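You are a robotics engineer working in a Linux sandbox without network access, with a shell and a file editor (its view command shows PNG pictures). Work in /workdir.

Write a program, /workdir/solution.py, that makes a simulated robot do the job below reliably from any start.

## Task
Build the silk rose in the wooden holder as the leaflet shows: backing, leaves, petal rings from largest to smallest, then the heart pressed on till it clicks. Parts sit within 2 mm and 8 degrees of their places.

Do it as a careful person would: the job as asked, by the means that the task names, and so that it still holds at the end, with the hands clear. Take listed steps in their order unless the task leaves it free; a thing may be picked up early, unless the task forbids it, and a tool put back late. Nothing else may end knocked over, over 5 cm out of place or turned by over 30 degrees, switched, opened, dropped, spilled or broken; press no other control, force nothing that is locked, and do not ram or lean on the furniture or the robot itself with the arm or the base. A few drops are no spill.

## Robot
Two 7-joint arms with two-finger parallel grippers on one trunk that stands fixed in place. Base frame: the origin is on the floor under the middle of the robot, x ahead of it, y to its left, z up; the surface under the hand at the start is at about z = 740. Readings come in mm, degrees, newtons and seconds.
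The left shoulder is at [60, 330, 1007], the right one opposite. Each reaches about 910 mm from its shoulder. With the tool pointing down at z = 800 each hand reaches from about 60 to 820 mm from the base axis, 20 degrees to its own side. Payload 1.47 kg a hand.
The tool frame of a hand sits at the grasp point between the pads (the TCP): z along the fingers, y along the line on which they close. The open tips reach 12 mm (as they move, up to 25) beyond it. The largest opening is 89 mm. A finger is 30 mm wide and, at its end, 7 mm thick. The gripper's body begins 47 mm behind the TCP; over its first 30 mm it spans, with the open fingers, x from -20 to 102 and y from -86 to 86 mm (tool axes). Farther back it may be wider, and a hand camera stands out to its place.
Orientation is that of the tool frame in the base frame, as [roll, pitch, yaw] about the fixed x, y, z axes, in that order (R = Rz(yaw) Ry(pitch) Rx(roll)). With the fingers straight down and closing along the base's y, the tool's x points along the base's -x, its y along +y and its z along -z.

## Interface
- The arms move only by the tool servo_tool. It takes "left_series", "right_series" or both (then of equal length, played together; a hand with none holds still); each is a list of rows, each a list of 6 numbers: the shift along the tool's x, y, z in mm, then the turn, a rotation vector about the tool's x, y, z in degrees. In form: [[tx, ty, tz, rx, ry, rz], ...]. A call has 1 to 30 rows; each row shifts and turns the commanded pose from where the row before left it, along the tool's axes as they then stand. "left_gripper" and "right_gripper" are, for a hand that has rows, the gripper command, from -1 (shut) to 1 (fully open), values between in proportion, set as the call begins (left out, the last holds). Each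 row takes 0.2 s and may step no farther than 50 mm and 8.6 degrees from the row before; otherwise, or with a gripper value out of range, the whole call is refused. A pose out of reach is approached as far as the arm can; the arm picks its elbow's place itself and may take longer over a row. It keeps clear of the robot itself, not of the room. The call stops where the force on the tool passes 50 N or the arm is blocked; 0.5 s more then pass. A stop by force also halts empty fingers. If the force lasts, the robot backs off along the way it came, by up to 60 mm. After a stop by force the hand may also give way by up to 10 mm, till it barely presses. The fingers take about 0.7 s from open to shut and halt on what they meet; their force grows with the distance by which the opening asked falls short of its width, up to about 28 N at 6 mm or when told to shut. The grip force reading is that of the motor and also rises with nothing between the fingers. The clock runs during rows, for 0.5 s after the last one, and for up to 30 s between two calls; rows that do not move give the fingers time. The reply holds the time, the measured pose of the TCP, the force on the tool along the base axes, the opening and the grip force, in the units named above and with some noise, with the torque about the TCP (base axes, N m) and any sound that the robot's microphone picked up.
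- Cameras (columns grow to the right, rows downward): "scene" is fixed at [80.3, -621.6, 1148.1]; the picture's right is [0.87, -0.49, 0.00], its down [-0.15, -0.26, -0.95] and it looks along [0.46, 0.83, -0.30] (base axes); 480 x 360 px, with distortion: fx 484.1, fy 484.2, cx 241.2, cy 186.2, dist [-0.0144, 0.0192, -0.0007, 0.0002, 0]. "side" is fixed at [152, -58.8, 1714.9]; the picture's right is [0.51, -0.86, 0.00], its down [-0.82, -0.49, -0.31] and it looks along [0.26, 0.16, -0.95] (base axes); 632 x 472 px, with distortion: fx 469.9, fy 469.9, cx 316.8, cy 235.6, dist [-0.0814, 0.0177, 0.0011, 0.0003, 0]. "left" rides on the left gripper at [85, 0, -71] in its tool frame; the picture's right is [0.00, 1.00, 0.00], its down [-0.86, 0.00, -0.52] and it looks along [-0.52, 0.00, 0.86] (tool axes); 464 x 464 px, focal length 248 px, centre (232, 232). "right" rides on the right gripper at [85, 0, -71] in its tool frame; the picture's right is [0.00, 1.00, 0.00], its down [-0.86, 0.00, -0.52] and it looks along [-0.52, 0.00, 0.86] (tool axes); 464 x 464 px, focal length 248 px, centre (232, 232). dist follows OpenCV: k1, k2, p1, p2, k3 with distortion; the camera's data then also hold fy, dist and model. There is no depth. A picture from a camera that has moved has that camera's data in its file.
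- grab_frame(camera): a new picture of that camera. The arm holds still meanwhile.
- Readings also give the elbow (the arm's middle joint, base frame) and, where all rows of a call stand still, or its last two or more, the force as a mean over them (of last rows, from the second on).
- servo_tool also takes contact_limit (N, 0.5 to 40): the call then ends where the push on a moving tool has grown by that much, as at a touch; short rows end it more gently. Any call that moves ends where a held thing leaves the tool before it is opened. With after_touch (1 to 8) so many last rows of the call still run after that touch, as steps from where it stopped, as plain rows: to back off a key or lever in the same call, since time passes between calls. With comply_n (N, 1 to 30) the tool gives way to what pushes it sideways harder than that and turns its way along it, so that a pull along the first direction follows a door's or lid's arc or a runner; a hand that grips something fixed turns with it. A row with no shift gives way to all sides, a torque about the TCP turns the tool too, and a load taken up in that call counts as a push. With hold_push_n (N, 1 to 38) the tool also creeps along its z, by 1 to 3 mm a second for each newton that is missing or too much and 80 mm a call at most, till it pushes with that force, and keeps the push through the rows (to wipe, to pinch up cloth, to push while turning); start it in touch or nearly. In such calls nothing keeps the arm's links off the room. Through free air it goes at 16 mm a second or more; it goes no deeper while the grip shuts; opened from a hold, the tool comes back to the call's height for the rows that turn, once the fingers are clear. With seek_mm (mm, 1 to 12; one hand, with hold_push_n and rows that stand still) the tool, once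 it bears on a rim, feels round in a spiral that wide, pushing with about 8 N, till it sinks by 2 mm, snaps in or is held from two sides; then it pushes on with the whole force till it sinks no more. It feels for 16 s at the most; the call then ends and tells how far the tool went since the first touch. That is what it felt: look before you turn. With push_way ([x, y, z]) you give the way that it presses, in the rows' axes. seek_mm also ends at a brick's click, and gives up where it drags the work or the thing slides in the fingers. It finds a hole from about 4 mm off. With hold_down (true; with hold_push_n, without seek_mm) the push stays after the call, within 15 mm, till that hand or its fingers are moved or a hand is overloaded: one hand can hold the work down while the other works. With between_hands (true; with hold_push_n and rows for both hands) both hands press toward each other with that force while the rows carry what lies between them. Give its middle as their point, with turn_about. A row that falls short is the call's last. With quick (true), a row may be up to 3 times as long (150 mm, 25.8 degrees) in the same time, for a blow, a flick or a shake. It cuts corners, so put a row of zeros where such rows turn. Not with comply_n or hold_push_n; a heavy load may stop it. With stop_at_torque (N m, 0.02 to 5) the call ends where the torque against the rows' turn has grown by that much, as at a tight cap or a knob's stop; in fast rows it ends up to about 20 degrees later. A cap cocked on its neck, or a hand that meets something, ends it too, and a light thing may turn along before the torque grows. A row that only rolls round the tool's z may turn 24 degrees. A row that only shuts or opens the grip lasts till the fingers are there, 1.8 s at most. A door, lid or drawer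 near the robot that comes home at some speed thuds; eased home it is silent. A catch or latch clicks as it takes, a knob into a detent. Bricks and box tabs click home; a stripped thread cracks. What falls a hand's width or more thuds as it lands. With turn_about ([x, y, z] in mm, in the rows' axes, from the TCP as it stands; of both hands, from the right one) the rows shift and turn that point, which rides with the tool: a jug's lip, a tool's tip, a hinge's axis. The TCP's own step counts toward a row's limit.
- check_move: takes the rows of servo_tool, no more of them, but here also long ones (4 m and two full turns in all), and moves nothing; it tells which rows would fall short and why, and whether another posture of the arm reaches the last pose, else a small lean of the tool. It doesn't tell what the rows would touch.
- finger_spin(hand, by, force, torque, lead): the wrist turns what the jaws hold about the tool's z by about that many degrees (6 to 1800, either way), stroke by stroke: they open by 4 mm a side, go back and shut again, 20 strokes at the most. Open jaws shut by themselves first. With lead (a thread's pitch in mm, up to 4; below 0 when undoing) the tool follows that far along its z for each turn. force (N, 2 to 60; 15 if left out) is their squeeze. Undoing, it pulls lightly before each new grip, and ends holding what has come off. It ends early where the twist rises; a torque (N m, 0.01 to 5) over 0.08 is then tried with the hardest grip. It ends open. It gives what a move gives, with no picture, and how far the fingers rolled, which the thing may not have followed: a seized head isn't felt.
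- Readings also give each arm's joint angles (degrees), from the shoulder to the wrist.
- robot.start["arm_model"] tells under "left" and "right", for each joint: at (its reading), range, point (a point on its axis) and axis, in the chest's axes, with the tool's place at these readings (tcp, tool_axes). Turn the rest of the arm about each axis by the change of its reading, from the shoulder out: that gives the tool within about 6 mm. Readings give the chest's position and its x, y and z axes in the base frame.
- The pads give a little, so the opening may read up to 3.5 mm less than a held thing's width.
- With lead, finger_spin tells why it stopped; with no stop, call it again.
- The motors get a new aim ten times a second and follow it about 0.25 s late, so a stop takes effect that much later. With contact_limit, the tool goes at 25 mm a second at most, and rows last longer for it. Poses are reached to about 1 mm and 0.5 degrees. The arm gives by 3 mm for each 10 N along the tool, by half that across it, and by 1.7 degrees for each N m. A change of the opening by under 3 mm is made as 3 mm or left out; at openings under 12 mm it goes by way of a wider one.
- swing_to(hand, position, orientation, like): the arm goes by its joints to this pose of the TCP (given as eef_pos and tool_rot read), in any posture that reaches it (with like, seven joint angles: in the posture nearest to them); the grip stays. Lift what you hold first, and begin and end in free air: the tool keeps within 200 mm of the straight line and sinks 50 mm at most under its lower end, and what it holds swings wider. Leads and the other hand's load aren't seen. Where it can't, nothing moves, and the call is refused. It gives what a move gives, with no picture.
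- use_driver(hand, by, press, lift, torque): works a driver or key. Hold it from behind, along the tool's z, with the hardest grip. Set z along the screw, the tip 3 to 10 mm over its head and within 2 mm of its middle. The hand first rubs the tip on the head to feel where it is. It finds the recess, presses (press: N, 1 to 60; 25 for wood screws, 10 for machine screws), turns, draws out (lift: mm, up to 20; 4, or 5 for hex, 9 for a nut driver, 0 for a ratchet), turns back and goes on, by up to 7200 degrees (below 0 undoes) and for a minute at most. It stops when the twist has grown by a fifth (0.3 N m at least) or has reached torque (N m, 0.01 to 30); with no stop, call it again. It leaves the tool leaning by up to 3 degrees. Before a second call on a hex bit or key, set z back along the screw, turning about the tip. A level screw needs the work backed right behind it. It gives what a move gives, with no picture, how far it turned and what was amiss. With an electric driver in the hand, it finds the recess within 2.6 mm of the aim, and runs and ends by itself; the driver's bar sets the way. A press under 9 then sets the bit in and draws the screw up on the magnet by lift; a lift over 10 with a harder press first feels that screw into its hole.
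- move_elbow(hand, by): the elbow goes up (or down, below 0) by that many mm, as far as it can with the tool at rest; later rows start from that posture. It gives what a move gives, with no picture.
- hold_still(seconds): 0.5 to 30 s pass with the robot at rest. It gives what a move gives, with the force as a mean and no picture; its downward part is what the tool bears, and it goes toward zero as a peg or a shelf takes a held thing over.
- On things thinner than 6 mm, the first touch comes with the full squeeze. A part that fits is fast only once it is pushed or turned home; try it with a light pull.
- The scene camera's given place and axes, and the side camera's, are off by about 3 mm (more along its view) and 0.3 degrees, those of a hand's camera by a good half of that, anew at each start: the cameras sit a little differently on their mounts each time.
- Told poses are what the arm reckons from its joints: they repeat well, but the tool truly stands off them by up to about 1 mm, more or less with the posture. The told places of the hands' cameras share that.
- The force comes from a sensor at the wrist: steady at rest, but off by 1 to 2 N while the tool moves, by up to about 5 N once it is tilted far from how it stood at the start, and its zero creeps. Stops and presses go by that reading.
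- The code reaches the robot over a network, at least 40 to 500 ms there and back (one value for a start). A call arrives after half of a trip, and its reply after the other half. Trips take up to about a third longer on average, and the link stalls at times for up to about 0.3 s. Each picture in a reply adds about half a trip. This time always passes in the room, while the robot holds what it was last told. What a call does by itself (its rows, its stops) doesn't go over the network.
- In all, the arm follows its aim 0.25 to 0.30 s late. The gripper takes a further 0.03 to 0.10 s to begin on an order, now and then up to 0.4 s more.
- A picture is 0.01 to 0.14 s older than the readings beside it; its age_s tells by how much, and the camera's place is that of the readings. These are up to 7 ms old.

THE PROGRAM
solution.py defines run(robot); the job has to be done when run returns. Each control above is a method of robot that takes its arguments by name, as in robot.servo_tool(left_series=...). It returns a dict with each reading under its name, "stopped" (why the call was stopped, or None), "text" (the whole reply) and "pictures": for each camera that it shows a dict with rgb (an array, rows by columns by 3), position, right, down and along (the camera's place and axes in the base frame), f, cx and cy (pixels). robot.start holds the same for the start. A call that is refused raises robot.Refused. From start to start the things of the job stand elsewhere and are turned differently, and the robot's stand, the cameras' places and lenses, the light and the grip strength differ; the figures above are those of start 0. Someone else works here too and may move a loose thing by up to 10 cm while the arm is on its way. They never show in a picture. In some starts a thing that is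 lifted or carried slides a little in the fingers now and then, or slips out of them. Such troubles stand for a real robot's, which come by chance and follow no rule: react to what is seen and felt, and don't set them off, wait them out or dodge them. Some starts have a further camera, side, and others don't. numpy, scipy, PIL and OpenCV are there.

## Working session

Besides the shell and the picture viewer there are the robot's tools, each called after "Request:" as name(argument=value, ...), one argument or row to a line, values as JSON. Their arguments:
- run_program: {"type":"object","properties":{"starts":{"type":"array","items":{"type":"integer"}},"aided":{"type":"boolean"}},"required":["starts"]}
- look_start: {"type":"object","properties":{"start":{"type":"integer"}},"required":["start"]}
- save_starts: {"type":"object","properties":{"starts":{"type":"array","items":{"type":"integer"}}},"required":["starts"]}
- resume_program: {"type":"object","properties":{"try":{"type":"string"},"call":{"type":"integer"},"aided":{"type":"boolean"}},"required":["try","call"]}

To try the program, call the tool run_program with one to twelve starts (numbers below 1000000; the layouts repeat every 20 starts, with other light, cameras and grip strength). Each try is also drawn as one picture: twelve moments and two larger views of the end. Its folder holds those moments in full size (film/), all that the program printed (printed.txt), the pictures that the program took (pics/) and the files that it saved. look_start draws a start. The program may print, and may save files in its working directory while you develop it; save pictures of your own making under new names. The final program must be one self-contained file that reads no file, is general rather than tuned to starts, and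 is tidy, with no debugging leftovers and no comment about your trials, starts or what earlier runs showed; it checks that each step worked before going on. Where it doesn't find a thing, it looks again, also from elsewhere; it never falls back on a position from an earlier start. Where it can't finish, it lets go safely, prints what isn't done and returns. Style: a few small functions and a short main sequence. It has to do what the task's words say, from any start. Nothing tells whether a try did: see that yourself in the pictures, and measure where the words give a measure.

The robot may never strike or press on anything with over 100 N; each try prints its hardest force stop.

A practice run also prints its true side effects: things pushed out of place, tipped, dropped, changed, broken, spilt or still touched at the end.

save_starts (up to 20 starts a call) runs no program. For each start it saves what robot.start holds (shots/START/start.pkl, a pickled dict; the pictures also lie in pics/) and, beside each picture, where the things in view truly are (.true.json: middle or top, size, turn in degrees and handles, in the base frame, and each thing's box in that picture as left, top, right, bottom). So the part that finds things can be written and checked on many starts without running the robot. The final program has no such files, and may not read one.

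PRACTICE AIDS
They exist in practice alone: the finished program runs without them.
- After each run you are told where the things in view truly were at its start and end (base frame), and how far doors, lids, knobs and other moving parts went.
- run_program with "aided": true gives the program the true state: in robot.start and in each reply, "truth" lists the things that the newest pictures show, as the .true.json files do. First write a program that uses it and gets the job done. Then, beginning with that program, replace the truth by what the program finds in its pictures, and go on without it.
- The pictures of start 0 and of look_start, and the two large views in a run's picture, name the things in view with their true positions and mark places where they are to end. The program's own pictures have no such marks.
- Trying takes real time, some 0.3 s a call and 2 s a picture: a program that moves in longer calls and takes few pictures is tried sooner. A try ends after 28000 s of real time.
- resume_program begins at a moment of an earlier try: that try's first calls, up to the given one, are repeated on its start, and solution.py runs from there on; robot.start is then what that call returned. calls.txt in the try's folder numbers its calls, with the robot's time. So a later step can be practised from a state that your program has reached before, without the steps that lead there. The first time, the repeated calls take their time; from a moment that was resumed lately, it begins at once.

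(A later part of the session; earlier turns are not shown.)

Request:
run_program(
  starts=[57,41,42,44,47,48,49,52,53,54,59],
  aided=true,
)

```text
start 57: the program ran to its end; ended at 980 s after 468 calls; force stops 0; side effects: none; picture: runs/023_start57/film.png
truly, at the start (base frame, mm): brooch backing middle [300.0, 27.0, 760.0], turned 45.0 degrees; leaf collar middle [388.0, 306.0, 747.0], turned -61.0 degrees; largest petal ring middle [336.0, -147.0, 750.0], turned 24.0 degrees; large petal ring middle [294.0, 124.0, 752.0], turned -26.0 degrees; medium petal ring middle [478.0, 22.0, 753.0], turned 176.0 degrees; smallish petal ring middle [349.0, 438.0, 754.0], turned 151.0 degrees; small petal ring middle [488.0, 114.0, 754.0], turned -162.0 degrees; smallest petal ring middle [477.0, -71.0, 753.0], turned -15.0 degrees; rose heart middle [366.0, 22.0, 750.0], turned -32.0 degrees; leaflet middle [632.0, 81.0, 873.0], turned -89.0 degrees; large yellow ribbon reel middle [662.0, -350.0, 753.0], turned -70.0 degrees
truly, at the end (base frame, mm): brooch backing middle [417.0, 101.0, 785.0], turned 39.0 degrees; leaf collar middle [426.0, 113.0, 780.0], turned 144.0 degrees; largest petal ring middle [418.0, 100.0, 785.0], turned 48.0 degrees; large petal ring middle [417.0, 101.0, 791.0], turned -92.0 degrees; medium petal ring middle [418.0, 101.0, 795.0], turned -162.0 degrees; smallish petal ring middle [417.0, 101.0, 799.0], turned -90.0 degrees; small petal ring middle [417.0, 101.0, 802.0], turned -179.0 degrees; smallest petal ring middle [486.0, 27.0, 753.0], turned -148.0 degrees; rose heart middle [366.0, 22.0, 750.0], turned -32.0 degrees; brown stock box middle [662.0, 550.0, 769.0], turned -91.0 degrees;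 large yellow ribbon reel middle [662.0, -350.0, 753.0], turned -70.0 degrees
clear_away: the left hand did not arrive: dropped
mount: the left hand did not arrive: dropped
mount: the left hand did not arrive: dropped
mount: the left hand did not arrive: dropped
mount: the right hand did not arrive: dropped
mount: there is no room to grip the smallest petal ring
mount: there is no room to grip the smallest petal ring
mount: there is no room to grip the smallest petal ring
mount: there is no room to grip the smallest petal ring
mount: there is no room to grip the smallest petal ring
mount: there is no room to grip the smallest petal ring
mount: there is no room to grip the smallest petal ring
Not done: smallest petal ring, heart

start 41: the program ran to its end; ended at 965 s after 412 calls; force stops 1, the hardest at 50 N; side effects: none; picture: runs/023_start41/film.png
truly, at the start (base frame, mm): brooch backing middle [599.0, 121.0, 760.0], turned 177.0 degrees; leaf collar middle [420.0, 317.0, 747.0], turned -77.0 degrees; largest petal ring middle [545.0, -334.0, 750.0], turned -51.0 degrees; large petal ring middle [415.0, 89.0, 752.0], turned 132.0 degrees; medium petal ring middle [428.0, -261.0, 753.0], turned 93.0 degrees; smallish petal ring middle [634.0, 311.0, 754.0], turned -115.0 degrees; small petal ring middle [584.0, -86.0, 754.0], turned 23.0 degrees; smallest petal ring middle [353.0, -75.0, 753.0], turned -53.0 degrees; rose heart middle [571.0, 60.0, 750.0], turned -151.0 degrees
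truly, at the end (base frame, mm): brooch backing middle [517.0, 1.0, 785.0], turned 175.0 degrees; leaf collar middle [503.0, 0.0, 780.0], turned -89.0 degrees; largest petal ring middle [517.0, 0.0, 786.0], turned -22.0 degrees; large petal ring middle [518.0, 1.0, 791.0], turned 124.0 degrees; medium petal ring middle [517.0, 1.0, 795.0], turned 124.0 degrees; smallish petal ring middle [517.0, 1.0, 799.0], turned -89.0 degrees; small petal ring middle [556.0, -44.0, 754.0], turned -21.0 degrees; smallest petal ring middle [353.0, -75.0, 753.0], turned -53.0 degrees; rose heart middle [477.0, 247.0, 750.0], turned 116.0 degrees; brown stock box middle [762.0, 450.0, 769.0], turned -91.0 degrees; large yellow ribbon reel middle [762.0, -450.0, 753.0], turned -70.0 degrees
clear_away: the left hand did not arrive: dropped
mount: the left hand did not arrive: dropped
mount: the right hand did not arrive: dropped
mount: the right hand did not arrive: dropped
mount: the fingers missed the small petal ring
mount: the fingers missed the small petal ring
mount: there is no room to grip the small petal ring
mount: there is no room to grip the small petal ring
mount: there is no room to grip the small petal ring
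mount: there is no room to grip the small petal ring
mount: there is no room to grip the small petal ring
Not done: small petal ring, smallest petal ring, heart

start 42: the program ran to its end; ended at 741 s after 372 calls; force stops 1, the hardest at 50 N; side effects: none; picture: runs/023_start42/film.png
truly, at the start (base frame, mm): brooch backing middle [337.0, 117.0, 760.0], turned -171.0 degrees; leaf collar middle [433.0, 331.0, 747.0], turned 21.0 degrees; largest petal ring middle [624.0, -265.0, 750.0], turned -124.0 degrees; large petal ring middle [558.0, 177.0, 752.0], turned -11.0 degrees; medium petal ring middle [507.0, -171.0, 753.0], turned -120.0 degrees; smallish petal ring middle [591.0, 305.0, 754.0], turned -81.0 degrees; small petal ring middle [357.0, -79.0, 754.0], turned 34.0 degrees; smallest petal ring middle [397.0, 24.0, 753.0], turned -151.0 degrees; rose heart middle [466.0, 211.0, 750.0], turned -42.0 degrees
truly, at the end (base frame, mm): brooch backing middle [517.0, 50.0, 785.0], turned -174.0 degrees; leaf collar middle [527.0, 39.0, 780.0], turned 44.0 degrees; largest petal ring middle [517.0, 51.0, 786.0], turned -91.0 degrees; large petal ring middle [517.0, 50.0, 791.0], turned -19.0 degrees; medium petal ring middle [462.0, -373.0, 753.0], turned 149.0 degrees; smallish petal ring middle [591.0, 305.0, 754.0], turned -81.0 degrees; small petal ring middle [357.0, -79.0, 754.0], turned 34.0 degrees; smallest petal ring middle [397.0, 24.0, 753.0], turned -151.0 degrees; rose heart middle [466.0, 211.0, 750.0], turned -42.0 degrees; brown stock box middle [762.0, 500.0, 769.0], turned -91.0 degrees; large yellow ribbon reel middle [762.0, -400.0, 753.0], turned -70.0 degrees
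mount: the right hand did not arrive: dropped
mount: the left hand did not arrive: dropped
mount: the right hand did not arrive: dropped
mount: the fingers missed the medium petal ring
mount: the fingers missed the medium petal ring
mount: the fingers missed the medium petal ring
mount: the fingers missed the medium petal ring
mount: the fingers missed the medium petal ring
mount: the right hand did not arrive: stopped in row 2 (right hand): the held thing left the tool; the commanded pose is now the measured one
mount: the fingers missed the medium petal ring
Not done: medium petal ring, smallish petal ring, small petal ring, smallest petal ring, heart

start 44: the program ran to its end; ended at 685 s after 396 calls; force stops 0; side effects: none; picture: runs/023_start44/film.png
truly, at the start (base frame, mm): brooch backing middle [372.0, -132.0, 760.0], turned -155.0 degrees; leaf collar middle [343.0, 189.0, 747.0], turned 154.0 degrees; largest petal ring middle [554.0, -301.0, 750.0], turned -102.0 degrees; large petal ring middle [284.0, 23.0, 752.0], turned -160.0 degrees; medium petal ring middle [362.0, -219.0, 753.0], turned 102.0 degrees; smallish petal ring middle [467.0, 313.0, 754.0], turned -162.0 degrees; small petal ring middle [405.0, -326.0, 754.0], turned -142.0 degrees; smallest petal ring middle [305.0, -325.0, 753.0], turned 109.0 degrees; rose heart middle [435.0, -175.0, 750.0], turned -137.0 degrees; leaflet middle [641.0, 0.0, 873.0], turned -90.0 degrees; large yellow ribbon reel middle [662.0, -450.0, 753.0], turned -70.0 degrees
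truly, at the end (base frame, mm): brooch backing middle [417.0, 0.0, 785.0], turned -154.0 degrees; leaf collar middle [424.0, 12.0, 780.0], turned 150.0 degrees; largest petal ring middle [417.0, 0.0, 785.0], turned -162.0 degrees; large petal ring middle [417.0, 0.0, 791.0], turned -162.0 degrees; medium petal ring middle [417.0, -1.0, 795.0], turned 126.0 degrees; smallish petal ring middle [417.0, -1.0, 799.0], turned 179.0 degrees; small petal ring middle [417.0, -1.0, 802.0], turned 89.0 degrees; smallest petal ring middle [417.0, 0.0, 805.0], turned 29.0 degrees; rose heart middle [417.0, 0.0, 812.0], turned 84.0 degrees; brown stock box middle [662.0, 450.0, 769.0], turned -91.0 degrees; large yellow ribbon reel middle [662.0, -450.0, 753.0], turned -70.0 degrees
mount: the right hand did not arrive: dropped
mount: the right hand did not arrive: dropped
mount: the right hand did not arrive: dropped

start 47: the program ran to its end; ended at 1420 s after 625 calls; force stops 0; side effects: none; picture: runs/023_start47/film.png
truly, at the start (base frame, mm): brooch backing middle [339.0, 187.0, 760.0], turned -158.0 degrees; leaf collar middle [423.0, 339.0, 747.0], turned -97.0 degrees; largest petal ring middle [406.0, -169.0, 750.0], turned -9.0 degrees; large petal ring middle [446.0, 178.0, 752.0], turned -39.0 degrees; medium petal ring middle [374.0, -13.0, 753.0], turned -9.0 degrees; smallish petal ring middle [503.0, 465.0, 754.0], turned 78.0 degrees; small petal ring middle [512.0, -279.0, 754.0], turned 49.0 degrees; smallest petal ring middle [485.0, -60.0, 753.0], turned -53.0 degrees; rose heart middle [473.0, 86.0, 750.0], turned 168.0 degrees; leaflet middle [695.0, 54.0, 873.0], turned -90.0 degrees
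truly, at the end (base frame, mm): brooch backing middle [517.0, 100.0, 785.0], turned -157.0 degrees; leaf collar middle [525.0, 113.0, 780.0], turned 150.0 degrees; largest petal ring middle [517.0, 99.0, 785.0], turned 52.0 degrees; large petal ring middle [516.0, 99.0, 791.0], turned -20.0 degrees; medium petal ring middle [517.0, 100.0, 795.0], turned -17.0 degrees; smallish petal ring middle [517.0, 99.0, 799.0], turned 91.0 degrees; small petal ring middle [517.0, 99.0, 802.0], turned 1.0 degrees; smallest petal ring middle [517.0, 99.0, 805.0], turned 31.0 degrees; rose heart middle [578.0, 39.0, 750.0], turned 149.0 degrees; brown stock box middle [762.0, 550.0, 769.0], turned -91.0 degrees; large yellow ribbon reel middle [762.0, -350.0, 753.0], turned -70.0 degrees
mount: the left hand did not arrive: dropped
mount: the right hand did not arrive: dropped
mount: the right hand did not arrive: dropped
mount: the left hand did not arrive: dropped
mount: the right hand did not arrive: dropped
mount: the right hand did not arrive: dropped
mount: the left hand did not arrive: dropped
mount: there is no room to grip the heart
mount: there is no room to grip the heart
mount: there is no room to grip the heart
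mount: there is no room to grip the heart
mount: there is no room to grip the heart
mount: there is no room to grip the heart
mount: there is no room to grip the heart
Not done: heart

start 48: the program ran to its end; ended at 715 s after 265 calls; force stops 0; side effects: none; picture: runs/023_start48/film.png
truly, at the start (base frame, mm): brooch backing middle [357.0, 238.0, 760.0], turned -90.0 degrees; leaf collar middle [395.0, 76.0, 747.0], turned 120.0 degrees; largest petal ring middle [488.0, -235.0, 750.0], turned 41.0 degrees; large petal ring middle [523.0, 319.0, 752.0], turned -104.0 degrees; medium petal ring middle [436.0, -117.0, 753.0], turned -103.0 degrees; smallish petal ring middle [619.0, 425.0, 754.0], turned -104.0 degrees; small petal ring middle [568.0, 125.0, 754.0], turned -5.0 degrees; smallest petal ring middle [362.0, -88.0, 753.0], turned 68.0 degrees; rose heart middle [512.0, 220.0, 750.0], turned 44.0 degrees; leaflet middle [720.0, 137.0, 873.0], turned -87.0 degrees
truly, at the end (base frame, mm): brooch backing middle [516.0, 100.0, 785.0], turned -49.0 degrees; leaf collar middle [585.0, 204.0, 747.0], turned -177.0 degrees; largest petal ring middle [488.0, -235.0, 750.0], turned 41.0 degrees; large petal ring middle [523.0, 319.0, 752.0], turned -104.0 degrees; medium petal ring middle [436.0, -117.0, 753.0], turned -103.0 degrees; smallish petal ring middle [619.0, 425.0, 754.0], turned -104.0 degrees; small petal ring middle [437.0, 170.0, 754.0], turned -6.0 degrees; smallest petal ring middle [362.0, -88.0, 753.0], turned 68.0 degrees; rose heart middle [511.0, 222.0, 750.0], turned 126.0 degrees; brown stock box middle [762.0, 550.0, 769.0], turned -91.0 degrees; large yellow ribbon reel middle [762.0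, -350.0, 753.0], turned -70.0 degrees
mount: the left hand did not arrive: dropped
mount: the left hand did not arrive: dropped
mount: the fingers missed the leaf collar
mount: the leaf collar has moved
mount: the fingers missed the leaf collar
mount: the leaf collar has moved
mount: the leaf collar has moved
mount: the leaf collar has moved
mount: the leaf collar has moved
Not done: leaf collar, largest petal ring, large petal ring, medium petal ring, smallish petal ring, small petal ring, smallest petal ring, heart

start 49: the program ran to its end; ended at 1136 s after 634 calls; force stops 0; side effects: none; picture: runs/023_start49/film.png
truly, at the start (base frame, mm): brooch backing middle [379.0, -118.0, 760.0], turned -65.0 degrees; leaf collar middle [418.0, 400.0, 747.0], turned 77.0 degrees; largest petal ring middle [646.0, -256.0, 750.0], turned -80.0 degrees; large petal ring middle [344.0, 1.0, 752.0], turned 83.0 degrees; medium petal ring middle [479.0, -227.0, 753.0], turned 124.0 degrees; smallish petal ring middle [473.0, 272.0, 754.0], turned 8.0 degrees; small petal ring middle [496.0, 147.0, 754.0], turned -157.0 degrees; smallest petal ring middle [378.0, -188.0, 753.0], turned 132.0 degrees; rose heart middle [426.0, 23.0, 750.0], turned 167.0 degrees; large yellow ribbon reel middle [712.0, -400.0, 753.0], turned -70.0 degrees; leaflet middle [666.0, 48.0, 873.0], turned -93.0 degrees
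truly, at the end (base frame, mm): brooch backing middle [467.0, 50.0, 785.0], turned 163.0 degrees; leaf collar middle [475.0, 37.0, 780.0], turned 32.0 degrees; largest petal ring middle [465.0, 50.0, 785.0], turned -93.0 degrees; large petal ring middle [467.0, 49.0, 791.0], turned 54.0 degrees; medium petal ring middle [467.0, 49.0, 795.0], turned -164.0 degrees; smallish petal ring middle [466.0, 50.0, 799.0], turned 0.0 degrees; small petal ring middle [467.0, 50.0, 802.0], turned -90.0 degrees; smallest petal ring middle [467.0, 50.0, 805.0], turned 152.0 degrees; rose heart middle [429.0, 16.0, 750.0], turned -99.0 degrees; brown stock box middle [712.0, 500.0, 769.0], turned -91.0 degrees; large yellow ribbon reel middle [712.0, -400.0, 753.0], turned -70.0 degrees
mount: the right hand did not arrive: dropped
mount: the left hand did not arrive: dropped
mount: the leaf collar sits askew in the fingers
mount: the left hand did not arrive: dropped
mount: the right hand did not arrive: dropped
mount: the right hand did not arrive: stopped in row 3 (right hand): the held thing left the tool; the commanded pose is now the measured one
mount: the right hand did not arrive: stopped in row 1 (right hand): the held thing left the tool; the commanded pose is now the measured one
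mount: there is no room to grip the heart
mount: there is no room to grip the heart
mount: there is no room to grip the heart
mount: there is no room to grip the heart
mount: there is no room to grip the heart
mount: there is no room to grip the heart
mount: there is no room to grip the heart
mount: there is no room to grip the heart
Not done: heart

start 52: the program ran to its end; ended at 1032 s after 502 calls; force stops 0; side effects: none; picture: runs/023_start52/film.png
truly, at the start (base frame, mm): brooch backing middle [489.0, -83.0, 760.0], turned -118.0 degrees; leaf collar middle [372.0, 175.0, 747.0], turned 159.0 degrees; largest petal ring middle [534.0, -340.0, 750.0], turned 128.0 degrees; large petal ring middle [340.0, -34.0, 752.0], turned -117.0 degrees; medium petal ring middle [365.0, -256.0, 753.0], turned 44.0 degrees; smallish petal ring middle [524.0, 265.0, 754.0], turned -41.0 degrees; small petal ring middle [482.0, -170.0, 754.0], turned 150.0 degrees; smallest petal ring middle [238.0, -209.0, 753.0], turned -71.0 degrees; rose heart middle [312.0, -336.0, 750.0], turned -104.0 degrees; leaflet middle [640.0, -29.0, 873.0], turned -87.0 degrees; large yellow ribbon reel middle [662.0, -500.0, 753.0], turned -70.0 degrees
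truly, at the end (base frame, mm): brooch backing middle [418.0, -50.0, 785.0], turned -91.0 degrees; leaf collar middle [426.0, -37.0, 780.0], turned 150.0 degrees; largest petal ring middle [419.0, -50.0, 786.0], turned 126.0 degrees; large petal ring middle [417.0, -49.0, 791.0], turned -155.0 degrees; medium petal ring middle [417.0, -50.0, 795.0], turned 55.0 degrees; smallish petal ring middle [350.0, 370.0, 754.0], turned -59.0 degrees; small petal ring middle [482.0, -170.0, 754.0], turned 150.0 degrees; smallest petal ring middle [238.0, -209.0, 753.0], turned -71.0 degrees; rose heart middle [312.0, -336.0, 750.0], turned -104.0 degrees; brown stock box middle [662.0, 400.0, 769.0], turned -91.0 degrees; large yellow ribbon reel middle [662.0, -500.0, 753.0], turned -70.0 degrees
clear_away: the large petal ring has moved
mount: the right hand did not arrive: dropped
mount: the right hand did not arrive: stopped in row 8 (right hand): the held thing left the tool; the commanded pose is now the measured one
mount: the left hand did not arrive: dropped
mount: the left hand did not arrive: stopped in row 6 (left hand): the held thing left the tool; the commanded pose is now the measured one
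mount: the right hand did not arrive: dropped
mount: the left hand did not arrive: dropped
mount: the fingers missed the smallish petal ring
mount: the fingers missed the smallish petal ring
mount: the fingers missed the smallish petal ring
mount: the left hand did not arrive: stopped in row 2 (left hand): the held thing left the tool; the commanded pose is now the measured one
mount: the left hand did not arrive: stopped in row 3 (left hand): the held thing left the tool; the commanded pose is now the measured one
mount: the fingers missed the smallish petal ring
mount: the fingers missed the smallish petal ring
Not done: smallish petal ring, small petal ring, smallest petal ring, heart

start 53: the program ran to its end; ended at 1132 s after 573 calls; force stops 0; side effects: none; picture: runs/023_start53/film.png
truly, at the start (base frame, mm): brooch backing middle [500.0, -192.0, 760.0], turned 82.0 degrees; leaf collar middle [463.0, 64.0, 747.0], turned 128.0 degrees; largest petal ring middle [468.0, -338.0, 750.0], turned 116.0 degrees; large petal ring middle [428.0, 225.0, 752.0], turned -118.0 degrees; medium petal ring middle [347.0, -335.0, 753.0], turned 139.0 degrees; smallish petal ring middle [529.0, 213.0, 754.0], turned 28.0 degrees; small petal ring middle [418.0, -127.0, 754.0], turned 15.0 degrees; smallest petal ring middle [349.0, -18.0, 753.0], turned -70.0 degrees; rose heart middle [438.0, -209.0, 750.0], turned -31.0 degrees; leaflet middle [740.0, -61.0, 873.0], turned -93.0 degrees; large yellow ribbon reel middle [762.0, -500.0, 753.0], turned -70.0 degrees
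truly, at the end (base frame, mm): brooch backing middle [517.0, -50.0, 785.0], turned 60.0 degrees; leaf collar middle [525.0, -64.0, 780.0], turned 31.0 degrees; largest petal ring middle [518.0, -51.0, 785.0], turned 124.0 degrees; large petal ring middle [517.0, -50.0, 791.0], turned -162.0 degrees; medium petal ring middle [517.0, -51.0, 795.0], turned 130.0 degrees; smallish petal ring middle [517.0, -50.0, 799.0], turned -89.0 degrees; small petal ring middle [517.0, -51.0, 802.0], turned 1.0 degrees; smallest petal ring middle [517.0, -51.0, 805.0], turned -89.0 degrees; rose heart middle [517.0, -50.0, 812.0], turned -59.0 degrees; brown stock box middle [762.0, 400.0, 769.0], turned -91.0 degrees; large yellow ribbon reel middle [762.0, -500.0, 753.0], turned -70.0 degrees
mount: the left hand did not arrive: dropped
mount: the right hand did not arrive: dropped
mount: the right hand did not arrive: dropped
mount: the left hand did not arrive: dropped
mount: the fingers missed the smallish petal ring
mount: the fingers missed the smallish petal ring
mount: the fingers missed the smallish petal ring
mount: the right hand did not arrive: dropped
mount: the right hand did not arrive: dropped

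start 54: the program ran to its end; ended at 622 s after 248 calls; force stops 0; side effects: none; picture: runs/023_start54/film.png
truly, at the start (base frame, mm): brooch backing middle [316.0, -49.0, 760.0], turned 146.0 degrees; leaf collar middle [311.0, 251.0, 747.0], turned 108.0 degrees; largest petal ring middle [435.0, -163.0, 750.0], turned -85.0 degrees; large petal ring middle [474.0, 198.0, 752.0], turned 13.0 degrees; medium petal ring middle [432.0, -22.0, 753.0], turned 22.0 degrees; smallish petal ring middle [360.0, 81.0, 754.0], turned -140.0 degrees; small petal ring middle [279.0, 92.0, 754.0], turned 3.0 degrees; smallest petal ring middle [514.0, -259.0, 753.0], turned 43.0 degrees; rose heart middle [304.0, 11.0, 750.0], turned -88.0 degrees; leaflet middle [639.0, 77.0, 873.0], turned -92.0 degrees; large yellow ribbon reel middle [662.0, -400.0, 753.0], turned -70.0 degrees
truly, at the end (base frame, mm): brooch backing middle [416.0, 50.0, 785.0], turned 140.0 degrees; leaf collar middle [432.0, 139.0, 747.0], turned 68.0 degrees; largest petal ring middle [435.0, -163.0, 750.0], turned -85.0 degrees; large petal ring middle [474.0, 198.0, 752.0], turned 13.0 degrees; medium petal ring middle [314.0, -158.0, 753.0], turned 22.0 degrees; smallish petal ring middle [353.0, 168.0, 754.0], turned -118.0 degrees; small petal ring middle [279.0, 92.0, 754.0], turned 3.0 degrees; smallest petal ring middle [514.0, -259.0, 753.0], turned 43.0 degrees; rose heart middle [304.0, 11.0, 750.0], turned -88.0 degrees; brown stock box middle [662.0, 500.0, 769.0], turned -91.0 degrees; large yellow ribbon reel middle [662.0, -400.0, 753.0], turned -70.0 degrees
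clear_away: the left hand did not arrive: dropped
mount: the right hand did not arrive: dropped
mount: the left hand did not arrive: dropped
mount: there is no room to grip the leaf collar
mount: there is no room to grip the leaf collar
mount: there is no room to grip the leaf collar
mount: there is no room to grip the leaf collar
mount: there is no room to grip the leaf collar
mount: there is no room to grip the leaf collar
mount: there is no room to grip the leaf collar
Not done: leaf collar, largest petal ring, large petal ring, medium petal ring, smallish petal ring, small petal ring, smallest petal ring, heart

start 59: the program ran to its end; ended at 814 s after 447 calls; force stops 0; side effects: none; picture: runs/023_start59/film.png
truly, at the start (base frame, mm): brooch backing middle [255.0, -183.0, 760.0], turned 84.0 degrees; leaf collar middle [310.0, 222.0, 747.0], turned 65.0 degrees; largest petal ring middle [373.0, -357.0, 750.0], turned -170.0 degrees; large petal ring middle [470.0, 142.0, 752.0], turned -61.0 degrees; medium petal ring middle [494.0, -254.0, 753.0], turned -173.0 degrees; smallish petal ring middle [458.0, 357.0, 754.0], turned 145.0 degrees; small petal ring middle [325.0, -36.0, 754.0], turned 49.0 degrees; smallest petal ring middle [275.0, -113.0, 753.0], turned -154.0 degrees; rose heart middle [492.0, 42.0, 750.0], turned -92.0 degrees; leaflet middle [641.0, 0.0, 873.0], turned -90.0 degrees; large yellow ribbon reel middle [662.0, -450.0, 753.0], turned -70.0 degrees
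truly, at the end (base frame, mm): brooch backing middle [417.0, 0.0, 785.0], turned 79.0 degrees; leaf collar middle [422.0, -13.0, 780.0], turned 22.0 degrees; largest petal ring middle [417.0, 2.0, 785.0], turned -169.0 degrees; large petal ring middle [416.0, 1.0, 791.0], turned -90.0 degrees; medium petal ring middle [417.0, 1.0, 795.0], turned -164.0 degrees; smallish petal ring middle [416.0, 0.0, 799.0], turned 95.0 degrees; small petal ring middle [417.0, 0.0, 802.0], turned 92.0 degrees; smallest petal ring middle [416.0, 0.0, 805.0], turned -91.0 degrees; rose heart middle [417.0, 0.0, 812.0], turned 115.0 degrees; brown stock box middle [662.0, 450.0, 769.0], turned -91.0 degrees; large yellow ribbon reel middle [662.0, -450.0, 753.0], turned -70.0 degrees
clear_away: the left hand did not arrive: dropped
mount: the right hand did not arrive: dropped
mount: the left hand did not arrive: dropped
mount: the left hand did not arrive: dropped
mount: the right hand did not arrive: dropped
```

```bash
cd /workdir && ls && ls runs | tail -30 && cat build.sh && wc -l src/*.py
```

```text
build.sh
dev
pics
runs
shots
solution.py
src
start0
v
021_start24
021_start25
021_start27
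021_start28
021_start29
021_start31
021_start32
021_start33
021_start34
022_start40
022_start43
022_start45
022_start46
022_start50
022_start51
022_start55
022_start56
022_start57
022_start58
023_start41
023_start42
023_start44
023_start47
023_start48
023_start49
023_start52
023_start53
023_start54
023_start57
023_start59
#!/bin/bash
cd /workdir
if [ "$1" = final ]; then cat src/[a-e]_*.py | grep -v '# DEV$' > solution.py; else cat src/[a-e]_*.py src/z_dev.py $1 > solution.py; fi
python3 -c "import ast;ast.parse(open('solution.py').read())"; wc -l solution.py; date
  160 src/a_shapes.py
  266 src/b_vision.py
  121 src/c_hand.py
  177 src/d_bench.py
  334 src/e_steps.py
   25 src/z_dev.py
 1083 total
```

```bash
cd /workdir && cat src/a_shapes.py src/b_vision.py
```

```text
"""Builds the silk rose in its wooden holder.

Things are located by fitting the outlines of their known shapes to the hand cameras'
pictures. Poses are 4 x 4 matrices; units are mm, degrees and newtons.
"""
from dataclasses import dataclass, replace
from itertools import chain, product

import cv2
import numpy as np
from numpy.linalg import inv, norm
from scipy.interpolate import CubicSpline
from scipy.spatial import cKDTree
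from scipy.spatial.transform import Rotation

TABLE = 740.0
TRAVEL = TABLE + 135                    # at this height of the TCP a load clears the rose
REACH = 675.0                           # from a shoulder, with the fingers down
WOOD = np.array([160.0, 137.0, 100.0])  # pictures are balanced to give the table this colour
CAMERA = np.array([85.0, 0.0, -71.0])   # in the tool frame
WIDE = 89.0                             # largest opening
GRAIN = 0.6                             # spacing of a shape's points
RECESS = 25.0                           # floor of the holder's recess, over the table
POST = 39.5                             # tip of the post, over the backing's underside


class Retry(Exception):
    """A step did not work out."""


# ---------------------------------------------------------------- geometry

def shift(x=0.0, y=0.0, z=0.0):
    pose = np.eye(4)
    pose[:3, 3] = x, y, z
    return pose


def turn(x=0.0, y=0.0, z=0.0):
    pose = np.eye(4)
    pose[:3, :3] = Rotation.from_rotvec([x, y, z], degrees=True).as_matrix()
    return pose


def rotvec(pose):
    return Rotation.from_matrix(pose[:3, :3]).as_rotvec(degrees=True)


def apply(pose, points):
    return np.asarray(points) @ pose[:3, :3].T + pose[:3, 3]


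def placed(pose, position):
    """The same orientation at another position."""
    return shift(*(position - pose[:3, 3])) @ pose


def tilt(pose):
    return np.degrees(np.arccos(np.clip(pose[2, 2], -1, 1)))


def bearing(vector):
    return np.degrees(np.arctan2(vector[1], vector[0]))


def pointing(heading, lean=0.0):
    """Fingers down and camera facing the heading; lean tips the fingers toward the heading."""
    return turn(z=heading) @ turn(y=180 - lean)


# ---------------------------------------------------------------- the kit

def span(a, b, length):
    return np.linspace(a, b, int(length / GRAIN) + 2)


def polar(r, angle, z):
    return np.stack(np.broadcast_arrays(r * np.cos(angle), r * np.sin(angle), z), -1)


def lathe(*profile):
    """Points on the surface of revolution through the (radius, height) corners."""
    corners = np.array(profile, float)
    return np.vstack([polar(r, span(0, 2 * np.pi, 2 * np.pi * r), z)
                      for a, b in zip(corners, corners[1:]) for r, z in span(a, b, norm(b - a))])


def round_hub(blade, fold):
    blades = [apply(turn(z=360 * k / fold), blade) for k in range(fold)]
    return np.vstack(blades + [lathe((0, 0), (6.4, 0), (6.4, 2.5))])


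def petals(fold, radii, heights, rounding):
    """A cup of petals from its profile; rounding shortens and curls a petal toward its sides."""
    profile = CubicSpline([0, 0.35, 0.6, 0.8, 1], np.c_[[6, *radii], [1.5, *heights]])
    rows = []
    for t in span(0, 1, radii[-1] + heights[-1]):
        u = span(-1, 1, 8 * profile(t)[0] / fold)
        s = t * (1 - rounding[0] * u ** 2 - rounding[1] * u ** 4)
        r, z = profile(s).T
        rows.append(polar(r * (1 - rounding[2] * u ** 2 * s), u * np.pi / fold, z))
    return round_hub(np.vstack(rows), fold)


def leaves():
    width = CubicSpline([0, 0.15, 0.4, 0.7, 1], [2.0, 9.6, 14.8, 11.8, 0.5])
    height = CubicSpline([0, 0.33, 0.66, 1], [1.5, 10.4, 15.0, 13.5])
    return round_hub([(7 + 57 * t, y, height(t) - 0.44 * abs(y))
                      for t in span(0, 1, 62) for y in span(-width(t), width(t), 2.2 * width(t))], 3)


@dataclass(eq=False)
class Part:
    """A thing's frame lies in the middle of its underside, with x along a petal or leaf."""
    name: str
    colour: str
    points: np.ndarray
    seat: float = 0.0   # height of its place over the floor of the recess
    grip: float = 0.0   # how far over its underside the fingertips end
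    fold: int = 1       # number of petals or leaves
    phase: float = 0.0  # their bearing in the leaflet, from the holder's back

    @property
    def radius(self):
        return norm(self.points[:, :2], axis=1).max()

    @property
    def middle(self):
        return np.array([0, 0, self.points[:, 2].max() / 2])


def ring(name, seat, grip, fold, phase, *shape):
    return Part(name + " petal ring", "red", petals(fold, *shape), seat, grip, fold, phase)


HOLDER = Part("holder", "brown", lathe((35.9, 0), (35.9, 2.7), (23.7, 9), (23.7, 28.8), (0, 28.8)))
BACKING = Part("backing", "red", lathe((0, 0), (15.8, 0), (15.8, 6.6), (0, 6.6)), 0, 20)
LEAVES = Part("leaf collar", "green", leaves(), 8, 1.5, 3, 180)
RINGS = [
    ring("largest", 11, 8, 5, -33, (22.4, 32.7, 38.6, 43.5), (3.2, 10.3, 14.5, 17.9), (0.25, 0.01, 0.05)),
    ring("large", 14, 11, 5, 26, (21.8, 27.6, 29.7, 37.2), (5.1, 10.8, 16.9, 21.1), (0.11, 0.15, -0.10)),
    ring("medium", 17, 14, 5, 11, (21.8, 25.6, 26.8, 31.5), (7.6, 15.0, 19.5, 23.7), (0.02, 0.25, -0.05)),
    ring("smallish", 20, 17, 4, -38, (19.2, 20.9, 22.0, 26.6), (9.7, 15.5, 20.6, 26.0), (0.07, 0.15, -0.07)),
    ring("small", 23, 18, 4, 20, (14.0, 16.9, 18.2, 21.4), (7.4, 14.4, 20.4, 26.8), (0.10, 0.04, 0.03)),
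    ring("smallest", 26, 18, 3, 18, (6.7, 12.4, 13.0, 16.0), (1.4, 12.0, 19.5, 25.3), (0.05, 0.13, -0.12)),
]
HEART = Part("heart", "red", lathe((0, 0), (5.9, 0), (6.1, 4.5), (7.7, 9), (8.4, 14), (8.3, 20), (6.9, 29.5),
                                   (0, 29.5)), 31, 20)
KIT = [BACKING, LEAVES, *RINGS, HEART]
STEM = lathe((2.2, 6.6), (2.2, POST))


def solid(part):
    """All points of a part; the backing's brass post is no part of its red outline."""
    return np.vstack([part.points, STEM]) if part is BACKING else part.points


def together(poses):
    """All points of several parts, given the pose of each."""
    return np.vstack([np.zeros((0, 3))] + [apply(pose, solid(part)) for part, pose in poses.items()])


# ---------------------------------------------------------------- seeing

@dataclass
class View:
    rgb: np.ndarray
    camera: np.ndarray  # pose whose axes are the picture's right, down and along
    f: float
    centre: np.ndarray

    def project(self, points):
        local = apply(inv(self.camera), points)
        return self.centre + self.f * local[..., :2] / np.maximum(local[..., 2:], 1)

    def on_level(self, pixels, z):
        flat = (np.atleast_2d(pixels) - self.centre) / self.f
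        rays = np.c_[flat, np.ones(len(flat))] @ self.camera[:3, :3].T
        return self.camera[:3, 3] + rays * (z - self.camera[2, 3]) / np.minimum(rays[:, 2:], -0.05)

    def shows(self, pixels, margin=3):
        return ((pixels > margin) & (pixels < np.array(self.rgb.shape[1::-1]) - 1 - margin)).all(-1)

    def sample(self, pixels):
        return cv2.remap(self.rgb, pixels.astype(np.float32), None, cv2.INTER_LINEAR)

    def without(self, points):
        """The view with a known shape blacked out, so that what touches it stands alone."""
        pixels, mask = self.project(points), np.zeros(self.rgb.shape, np.uint8)
        cols, rows = np.round(pixels[self.shows(pixels, 0)]).astype(int).T
        mask[rows, cols] = 1
        return replace(self, rgb=self.rgb * (cv2.dilate(mask, np.ones((7, 7))) == 0))


def coloured(rgb, colour):
    r, g, b = np.moveaxis(rgb, -1, 0)
    red, yellow = (r - g) / (r + g + 10), (g - b) / (g + b + 10)
    return {"red": red > 0.3,
            "green": (red < -0.03) & (yellow > 0.1),
            "brown": (red > 0.06) & (red < 0.27) & (g > 20) & (g < 88) & (yellow < red + 0.03),
            "wood": (red > 0.02) & (red < 0.14) & (yellow > 0.09) & (yellow < 0.25) & (g > 60),
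            "grey": (abs(red) < 0.1) & (yellow < 0.08) & (g > 60),
            "black": (np.maximum(r, g) < 45) & (abs(red) < 0.13) & (yellow < 0.13)}[colour]


def outline(view, points):
    """The points on a shape's outline in the picture, and the outline's outward normals there."""
    pixels = view.project(points)
    shown = view.shows(pixels, -10)
    if shown.mean() < 0.3:
        return points[:0], pixels[:0]
    points, pixels = points[shown], pixels[shown] - pixels[shown].min(0) + 8
    cols, rows = np.round(pixels).astype(int).T
    mask = np.zeros((rows.max() + 9, cols.max() + 9), np.uint8)
    mask[rows, cols] = 1
    mask = cv2.morphologyEx(mask, cv2.MORPH_CLOSE, np.ones((3, 3)))
    border = np.vstack(cv2.findContours(mask, cv2.RETR_EXTERNAL, cv2.CHAIN_APPROX_NONE)[0])[:, 0]
    slope = np.stack(np.gradient(cv2.GaussianBlur(mask.astype(float), (0, 0), 1.8))[::-1], -1)
    normals = -slope[border[:, 1], border[:, 0]]
    normals /= norm(normals, axis=1, keepdims=True) + 1e-9
    outer = np.flatnonzero(cv2.erode(mask, np.ones((3, 3)))[rows, cols] == 0)
    return points[outer[cKDTree(pixels[outer]).query(border + 2.5 * normals)[1]]], normals


def edges(view, part, pose, reach):
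    """Looks across the part's outline for its edge in the picture.

    Gives the outline's points that have one, their normals, the edge's distance in pixels,
    and the number of points that should have had one.
    """
    points, normals = outline(view, apply(pose, part.points))
    if not len(points):
        return points, normals, np.zeros(0), 0
    steps = np.arange(-reach - 2.5, reach + 2.6, 0.5)
    pixels = view.project(points)[:, None] + steps[:, None] * normals[:, None]
    strips = view.sample(pixels)
    light = strips[..., 0 if part.colour == "green" else 1]
    rise = (light[:, 7:-3] - light[:, 3:-7]) * coloured(strips[:, :-10], part.colour)
    best = np.argmax(rise / (1 + abs(steps[5:-5]) / reach), axis=1)
    ramp = np.take_along_axis(light, best[:, None] + np.arange(11), 1)
    inside, outside = ramp[:, :2].mean(1, keepdims=True), ramp[:, -2:].mean(1, keepdims=True)
    gaps = steps[best] - 0.25 + 0.5 * np.clip((outside - ramp) / np.maximum(outside - inside, 1), 0, 1).sum(1)
    shown = view.shows(pixels, 0).all(1)
    found = shown & (rise[np.arange(len(best)), best] > 12) & (outside > 1.3 * inside + 20)[:, 0]
    hidden = coloured(strips[:, -1], "black") | coloured(strips[:, -1], "brown") & (part is not HOLDER)
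    return points[found], normals[found], gaps[found], np.sum(found | shown & ~hidden)


def pull(view, points, normals):
    """Pixels that each point moves along its normal for a millimetre along each base axis."""
    return np.stack([((view.project(points + axis) - view.project(points)) * normals).sum(1)
                     for axis in np.eye(3)], 1)


def match(views, part, pose):
    """The share of the part's visible outline that lies on an edge of its colour."""
    seen = [edges(view, part, pose, 2) for view in views]
    return sum(np.exp(-(s[2] / 1.5) ** 2).sum() for s in seen) / (sum(s[3] for s in seen) + 10)


def vacated(view, part, pose):
    """Whether the table shows where the part should be."""
    rgb = view.sample(view.project(apply(pose, part.points[::15]))[None])
    return coloured(rgb, part.colour).mean() < 0.1 + 2 * coloured(rgb, "wood").mean()


def fit(views, part, pose, freedom, reaches=(10, 8, 6, 4, 3, 2, 2)):
    """Moves the pose till its outline lies on the edges; freedom: likely shift and turn per base axis."""
    stiffness, total = 20 / np.square(freedom), np.zeros(6)
    for reach in reaches:
        pivot = apply(pose, part.middle)
        lhs, rhs = np.diag(stiffness), -stiffness * total
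        for view in views:
            points, normals, gaps, _ = edges(view, part, pose, reach)
            slope = pull(view, points, normals)
            slope = np.c_[slope, np.radians(np.cross(points - pivot, slope))]
            weighted = slope.T / (1 + (2 * gaps / reach) ** 2)
            lhs, rhs = lhs + weighted @ slope, rhs + weighted @ gaps
        step = np.linalg.solve(lhs, rhs)
        pose, total = shift(*(pivot + step[:3])) @ turn(*step[3:]) @ shift(*-pivot) @ pose, total + step
    return pose


def patches(view, colour):
    """Middle and breadth of each patch of that colour that has table around it."""
    mask = cv2.morphologyEx(coloured(view.rgb, colour).astype(np.uint8), cv2.MORPH_OPEN, np.ones((3, 3)))
    count, labels = cv2.connectedComponents(cv2.dilate(mask, np.ones((15, 15) if colour == "green" else (1, 1))))
    wood = coloured(view.rgb, "wood")
    for label in range(1, count):
        patch = (labels == label) * mask
        if patch.sum() > 60 and wood[cv2.dilate(patch, np.ones((11, 11))) > patch].mean() > 0.2:
            spots = view.on_level(np.argwhere(patch)[:, ::-1], TABLE + 12)
            yield spots.mean(0), 4 * np.sqrt(np.linalg.eigvalsh(np.cov(spots[:, :2].T))[0])


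def resting(part, spot, orientation):
    """The pose in which the part, turned that way, touches the table with its middle over the spot."""
    x, y = spot[:2] - apply(orientation, part.middle)[:2]
    return shift(x, y, TABLE - apply(orientation, part.points)[:, 2].min()) @ orientation


def ways_to_lie(part, fallen):
    """Orientations to try: those in which the part is laid out, or those that it may have after a fall."""
    spins = [turn(z=z / part.fold) for z in range(0, 360, 90 if part.fold > 1 else 360)]
    tipped = [turn(z=z) @ turn(y={HEART: 90, BACKING: 112}.get(part, 70)) @ spin
              for z in range(0, 360, 45) for spin in spins[::2]]
    if part is HEART:
        return [turn(y=180)] if fallen else spins + tipped
    if not fallen:
        return spins
    return spins + (tipped if part.radius < 30 else []) + [turn(y=180) @ spin for spin in spins if part is not BACKING]


def best_pose(views, part, spot, fallen):
    """The score and the pose of the part on the table near the spot; a fall counts as less likely."""
    views = [view for view in views if view.shows(view.project(spot), -20)]
    freedom = (30, 30, 2, 10, 10, 60) if fallen else (30, 30, 1, 1, 1, 60)
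    poses = [fit(views, part, resting(part, spot, way), freedom) for way in ways_to_lie(part, fallen)]
    pose = fit(views, part, max(poses, key=lambda pose: match(views, part, pose)), freedom, (6, 4, 3, 2, 2))
    return match(views, part, pose) - 0.1 * fallen, pose


def occupied(spot, found):
    return any(norm((spot - apply(pose, part.middle))[:2]) < 20 for part, pose in found.items())


def assign(guesses, least):
    """Gives each part its best guess that no better guess stands in the way of."""
    found = {}
    for part, score, pose in sorted(guesses, key=lambda guess: -guess[1]):
        if score > least and part not in found and not occupied(apply(pose, part.middle), found):
            found[part] = pose
            SCORES[part] = score  # DEV
    return found


def identify(views, parts, hints=()):
    """The poses of those of the parts that the views show on the table; a hint is one more patch to try."""
    guesses = []
    for fallen in (False, True):
        sure = assign(guesses, 0.7)
        rest = [part for part in parts if part not in sure and not (fallen and part is HOLDER)]
        views = [view.without(together(sure)) for view in views]
        seen = [*hints] + [(colour, *patch) for colour in {part.colour for part in rest}
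                           for view in views for patch in patches(view, colour)]
        for part in rest:
            tried, narrowest = [], part.radius * (0.4 if fallen else 1.3)
            for colour, spot, breadth in seen:
                likely = colour == part.colour and narrowest < breadth < 2.4 * part.radius + 8
                if likely and not occupied(spot, sure) and all(norm(spot - other) > 10 for other in tried):
                    tried.append(spot)
                    guesses.append((part, *best_pose(views, part, spot, fallen)))
                    LOG("guess", fallen, part.name, round(guesses[-1][1], 2), PS(guesses[-1][2]), level=2)  # DEV
    return assign(guesses, 0.5)


def seen_as(views, grid, *colours):
    """For a grid of points, the number of views that show one of the colours there."""
    return sum(coloured(view.sample(view.project(grid)), colour) * 1 for view in views for colour in colours)


def table_grid(frame, xs, ys):
    return apply(frame, np.stack(np.meshgrid(xs, ys, 0.0, indexing="ij"), -1)[:, :, 0])


def square_to_tabs(views, holder):
    """The holder's pose with y along its two metal tabs."""
    poses = [shift(*holder[:2, 3], TABLE) @ turn(z=angle) for angle in np.arange(-90, 90, 0.5)]
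    tabs = [table_grid(pose @ shift(z=1.5), np.arange(-10, 11), np.r_[-53:-37, 38:54]) for pose in poses]
    return poses[np.argmax([np.sum(seen_as(views, grid, "grey") - seen_as(views, grid, "wood")) for grid in tabs])]


def find_leaflet(views, holder):
    """Points on the leaflet, which leans back by 30 degrees from its lower edge behind the holder."""
    grid = table_grid(holder, np.arange(70, 230, 2), np.arange(-450, 450, 2))
    paper = cv2.morphologyEx((seen_as(views, grid, "grey") > 0).astype(np.uint8), cv2.MORPH_OPEN, np.ones((3, 3)))
    count, labels, stats, _ = cv2.connectedComponentsWithStats(paper)
    if count < 2:
        return np.zeros((0, 3))
    sheet = labels == 1 + np.argmax(stats[1:, cv2.CC_STAT_AREA])
    columns = np.flatnonzero(sheet.any(0))
    edge = grid[sheet.argmax(0)[columns], columns]
    line = [0, np.median(edge[:, 0])]
    for slack in (20, 10, 6):
        inliers = edge[abs(edge[:, 0] - np.polyval(line, edge[:, 1])) < slack]
        line = np.polyfit(inliers[:, 1], inliers[:, 0], 1)
    ys = np.linspace(inliers[:, 1].min(), inliers[:, 1].max(), 40)
    return np.array([(np.polyval(line, y) + 0.5 * up, y, TABLE + 0.87 * up) for up in range(0, 310, 10) for y in ys])


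def table_spots(views, holder):
    """Places beside and in front of the holder that lie well inside the table top."""
    grid = table_grid(holder, np.arange(-300, 130, 5), np.arange(-450, 450, 5))
    top = (seen_as(views, grid, "wood", "red", "green") > 0) | (norm(grid - holder[:3, 3], axis=-1) < 70)
    top = cv2.morphologyEx(top.astype(np.uint8), cv2.MORPH_CLOSE, np.ones((3, 3)))
    inside = cv2.erode(top, np.ones((27, 27)), borderValue=0)
    return grid[::4, ::4][inside[::4, ::4] > 0]


def find_post(view, tip):
    """The brass post, seen from above near where its tip should be."""
    pixels = np.round(view.project(tip)) + np.stack(np.meshgrid(range(-13, 14), range(-13, 14)), -1)
    r, g, b = np.moveaxis(view.sample(pixels), -1, 0)
    brass = np.clip((g - b - 5) / 10, 0, 1) * (r > g)
    LOG("  post area %.0f" % brass.sum())  # DEV
    if brass.sum() < 12:
        raise Retry("the post is not to be seen")
    return view.on_level(np.average(pixels, axis=(0, 1), weights=brass), tip[2] - 4)[0]


def find_rim(view, part, seat):
    """How far the topmost part is turned from its seat, going by its rim as seen from above."""
    def shade(points, outward):
        rgb = view.sample(view.project(points + outward * (points - seat[:3, 3]) * (1, 1, 0) / part.radius) + nudges)
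        return rgb[..., 0] if part in RINGS[1:] else 4.0 * coloured(rgb, part.colour)

    rim = apply(inv(seat), outline(view, apply(seat, part.points))[0])
    nudges = np.stack(np.meshgrid(range(-3, 4), range(-3, 4)), -1).reshape(-1, 1, 2)
    contrasts = {}
    for angle in range(-180 // part.fold, 180 // part.fold) if part.fold > 1 else [0]:
        inside, outside = (shade(apply(seat @ turn(z=angle), rim), outward) for outward in (-1, 1))
        contrasts[angle] = np.clip((inside - outside) / (inside + outside + 10), -0.3, 0.3).mean(1).max()
    LOG("  rim %.3f" % max(contrasts.values()), max(contrasts, key=contrasts.get)); SCORES["rim"] = max(contrasts.values())  # DEV
    if max(contrasts.values()) < 0.045:
        raise Retry(f"the {part.name} is not seen in its place")
    return max(contrasts, key=contrasts.get)
```

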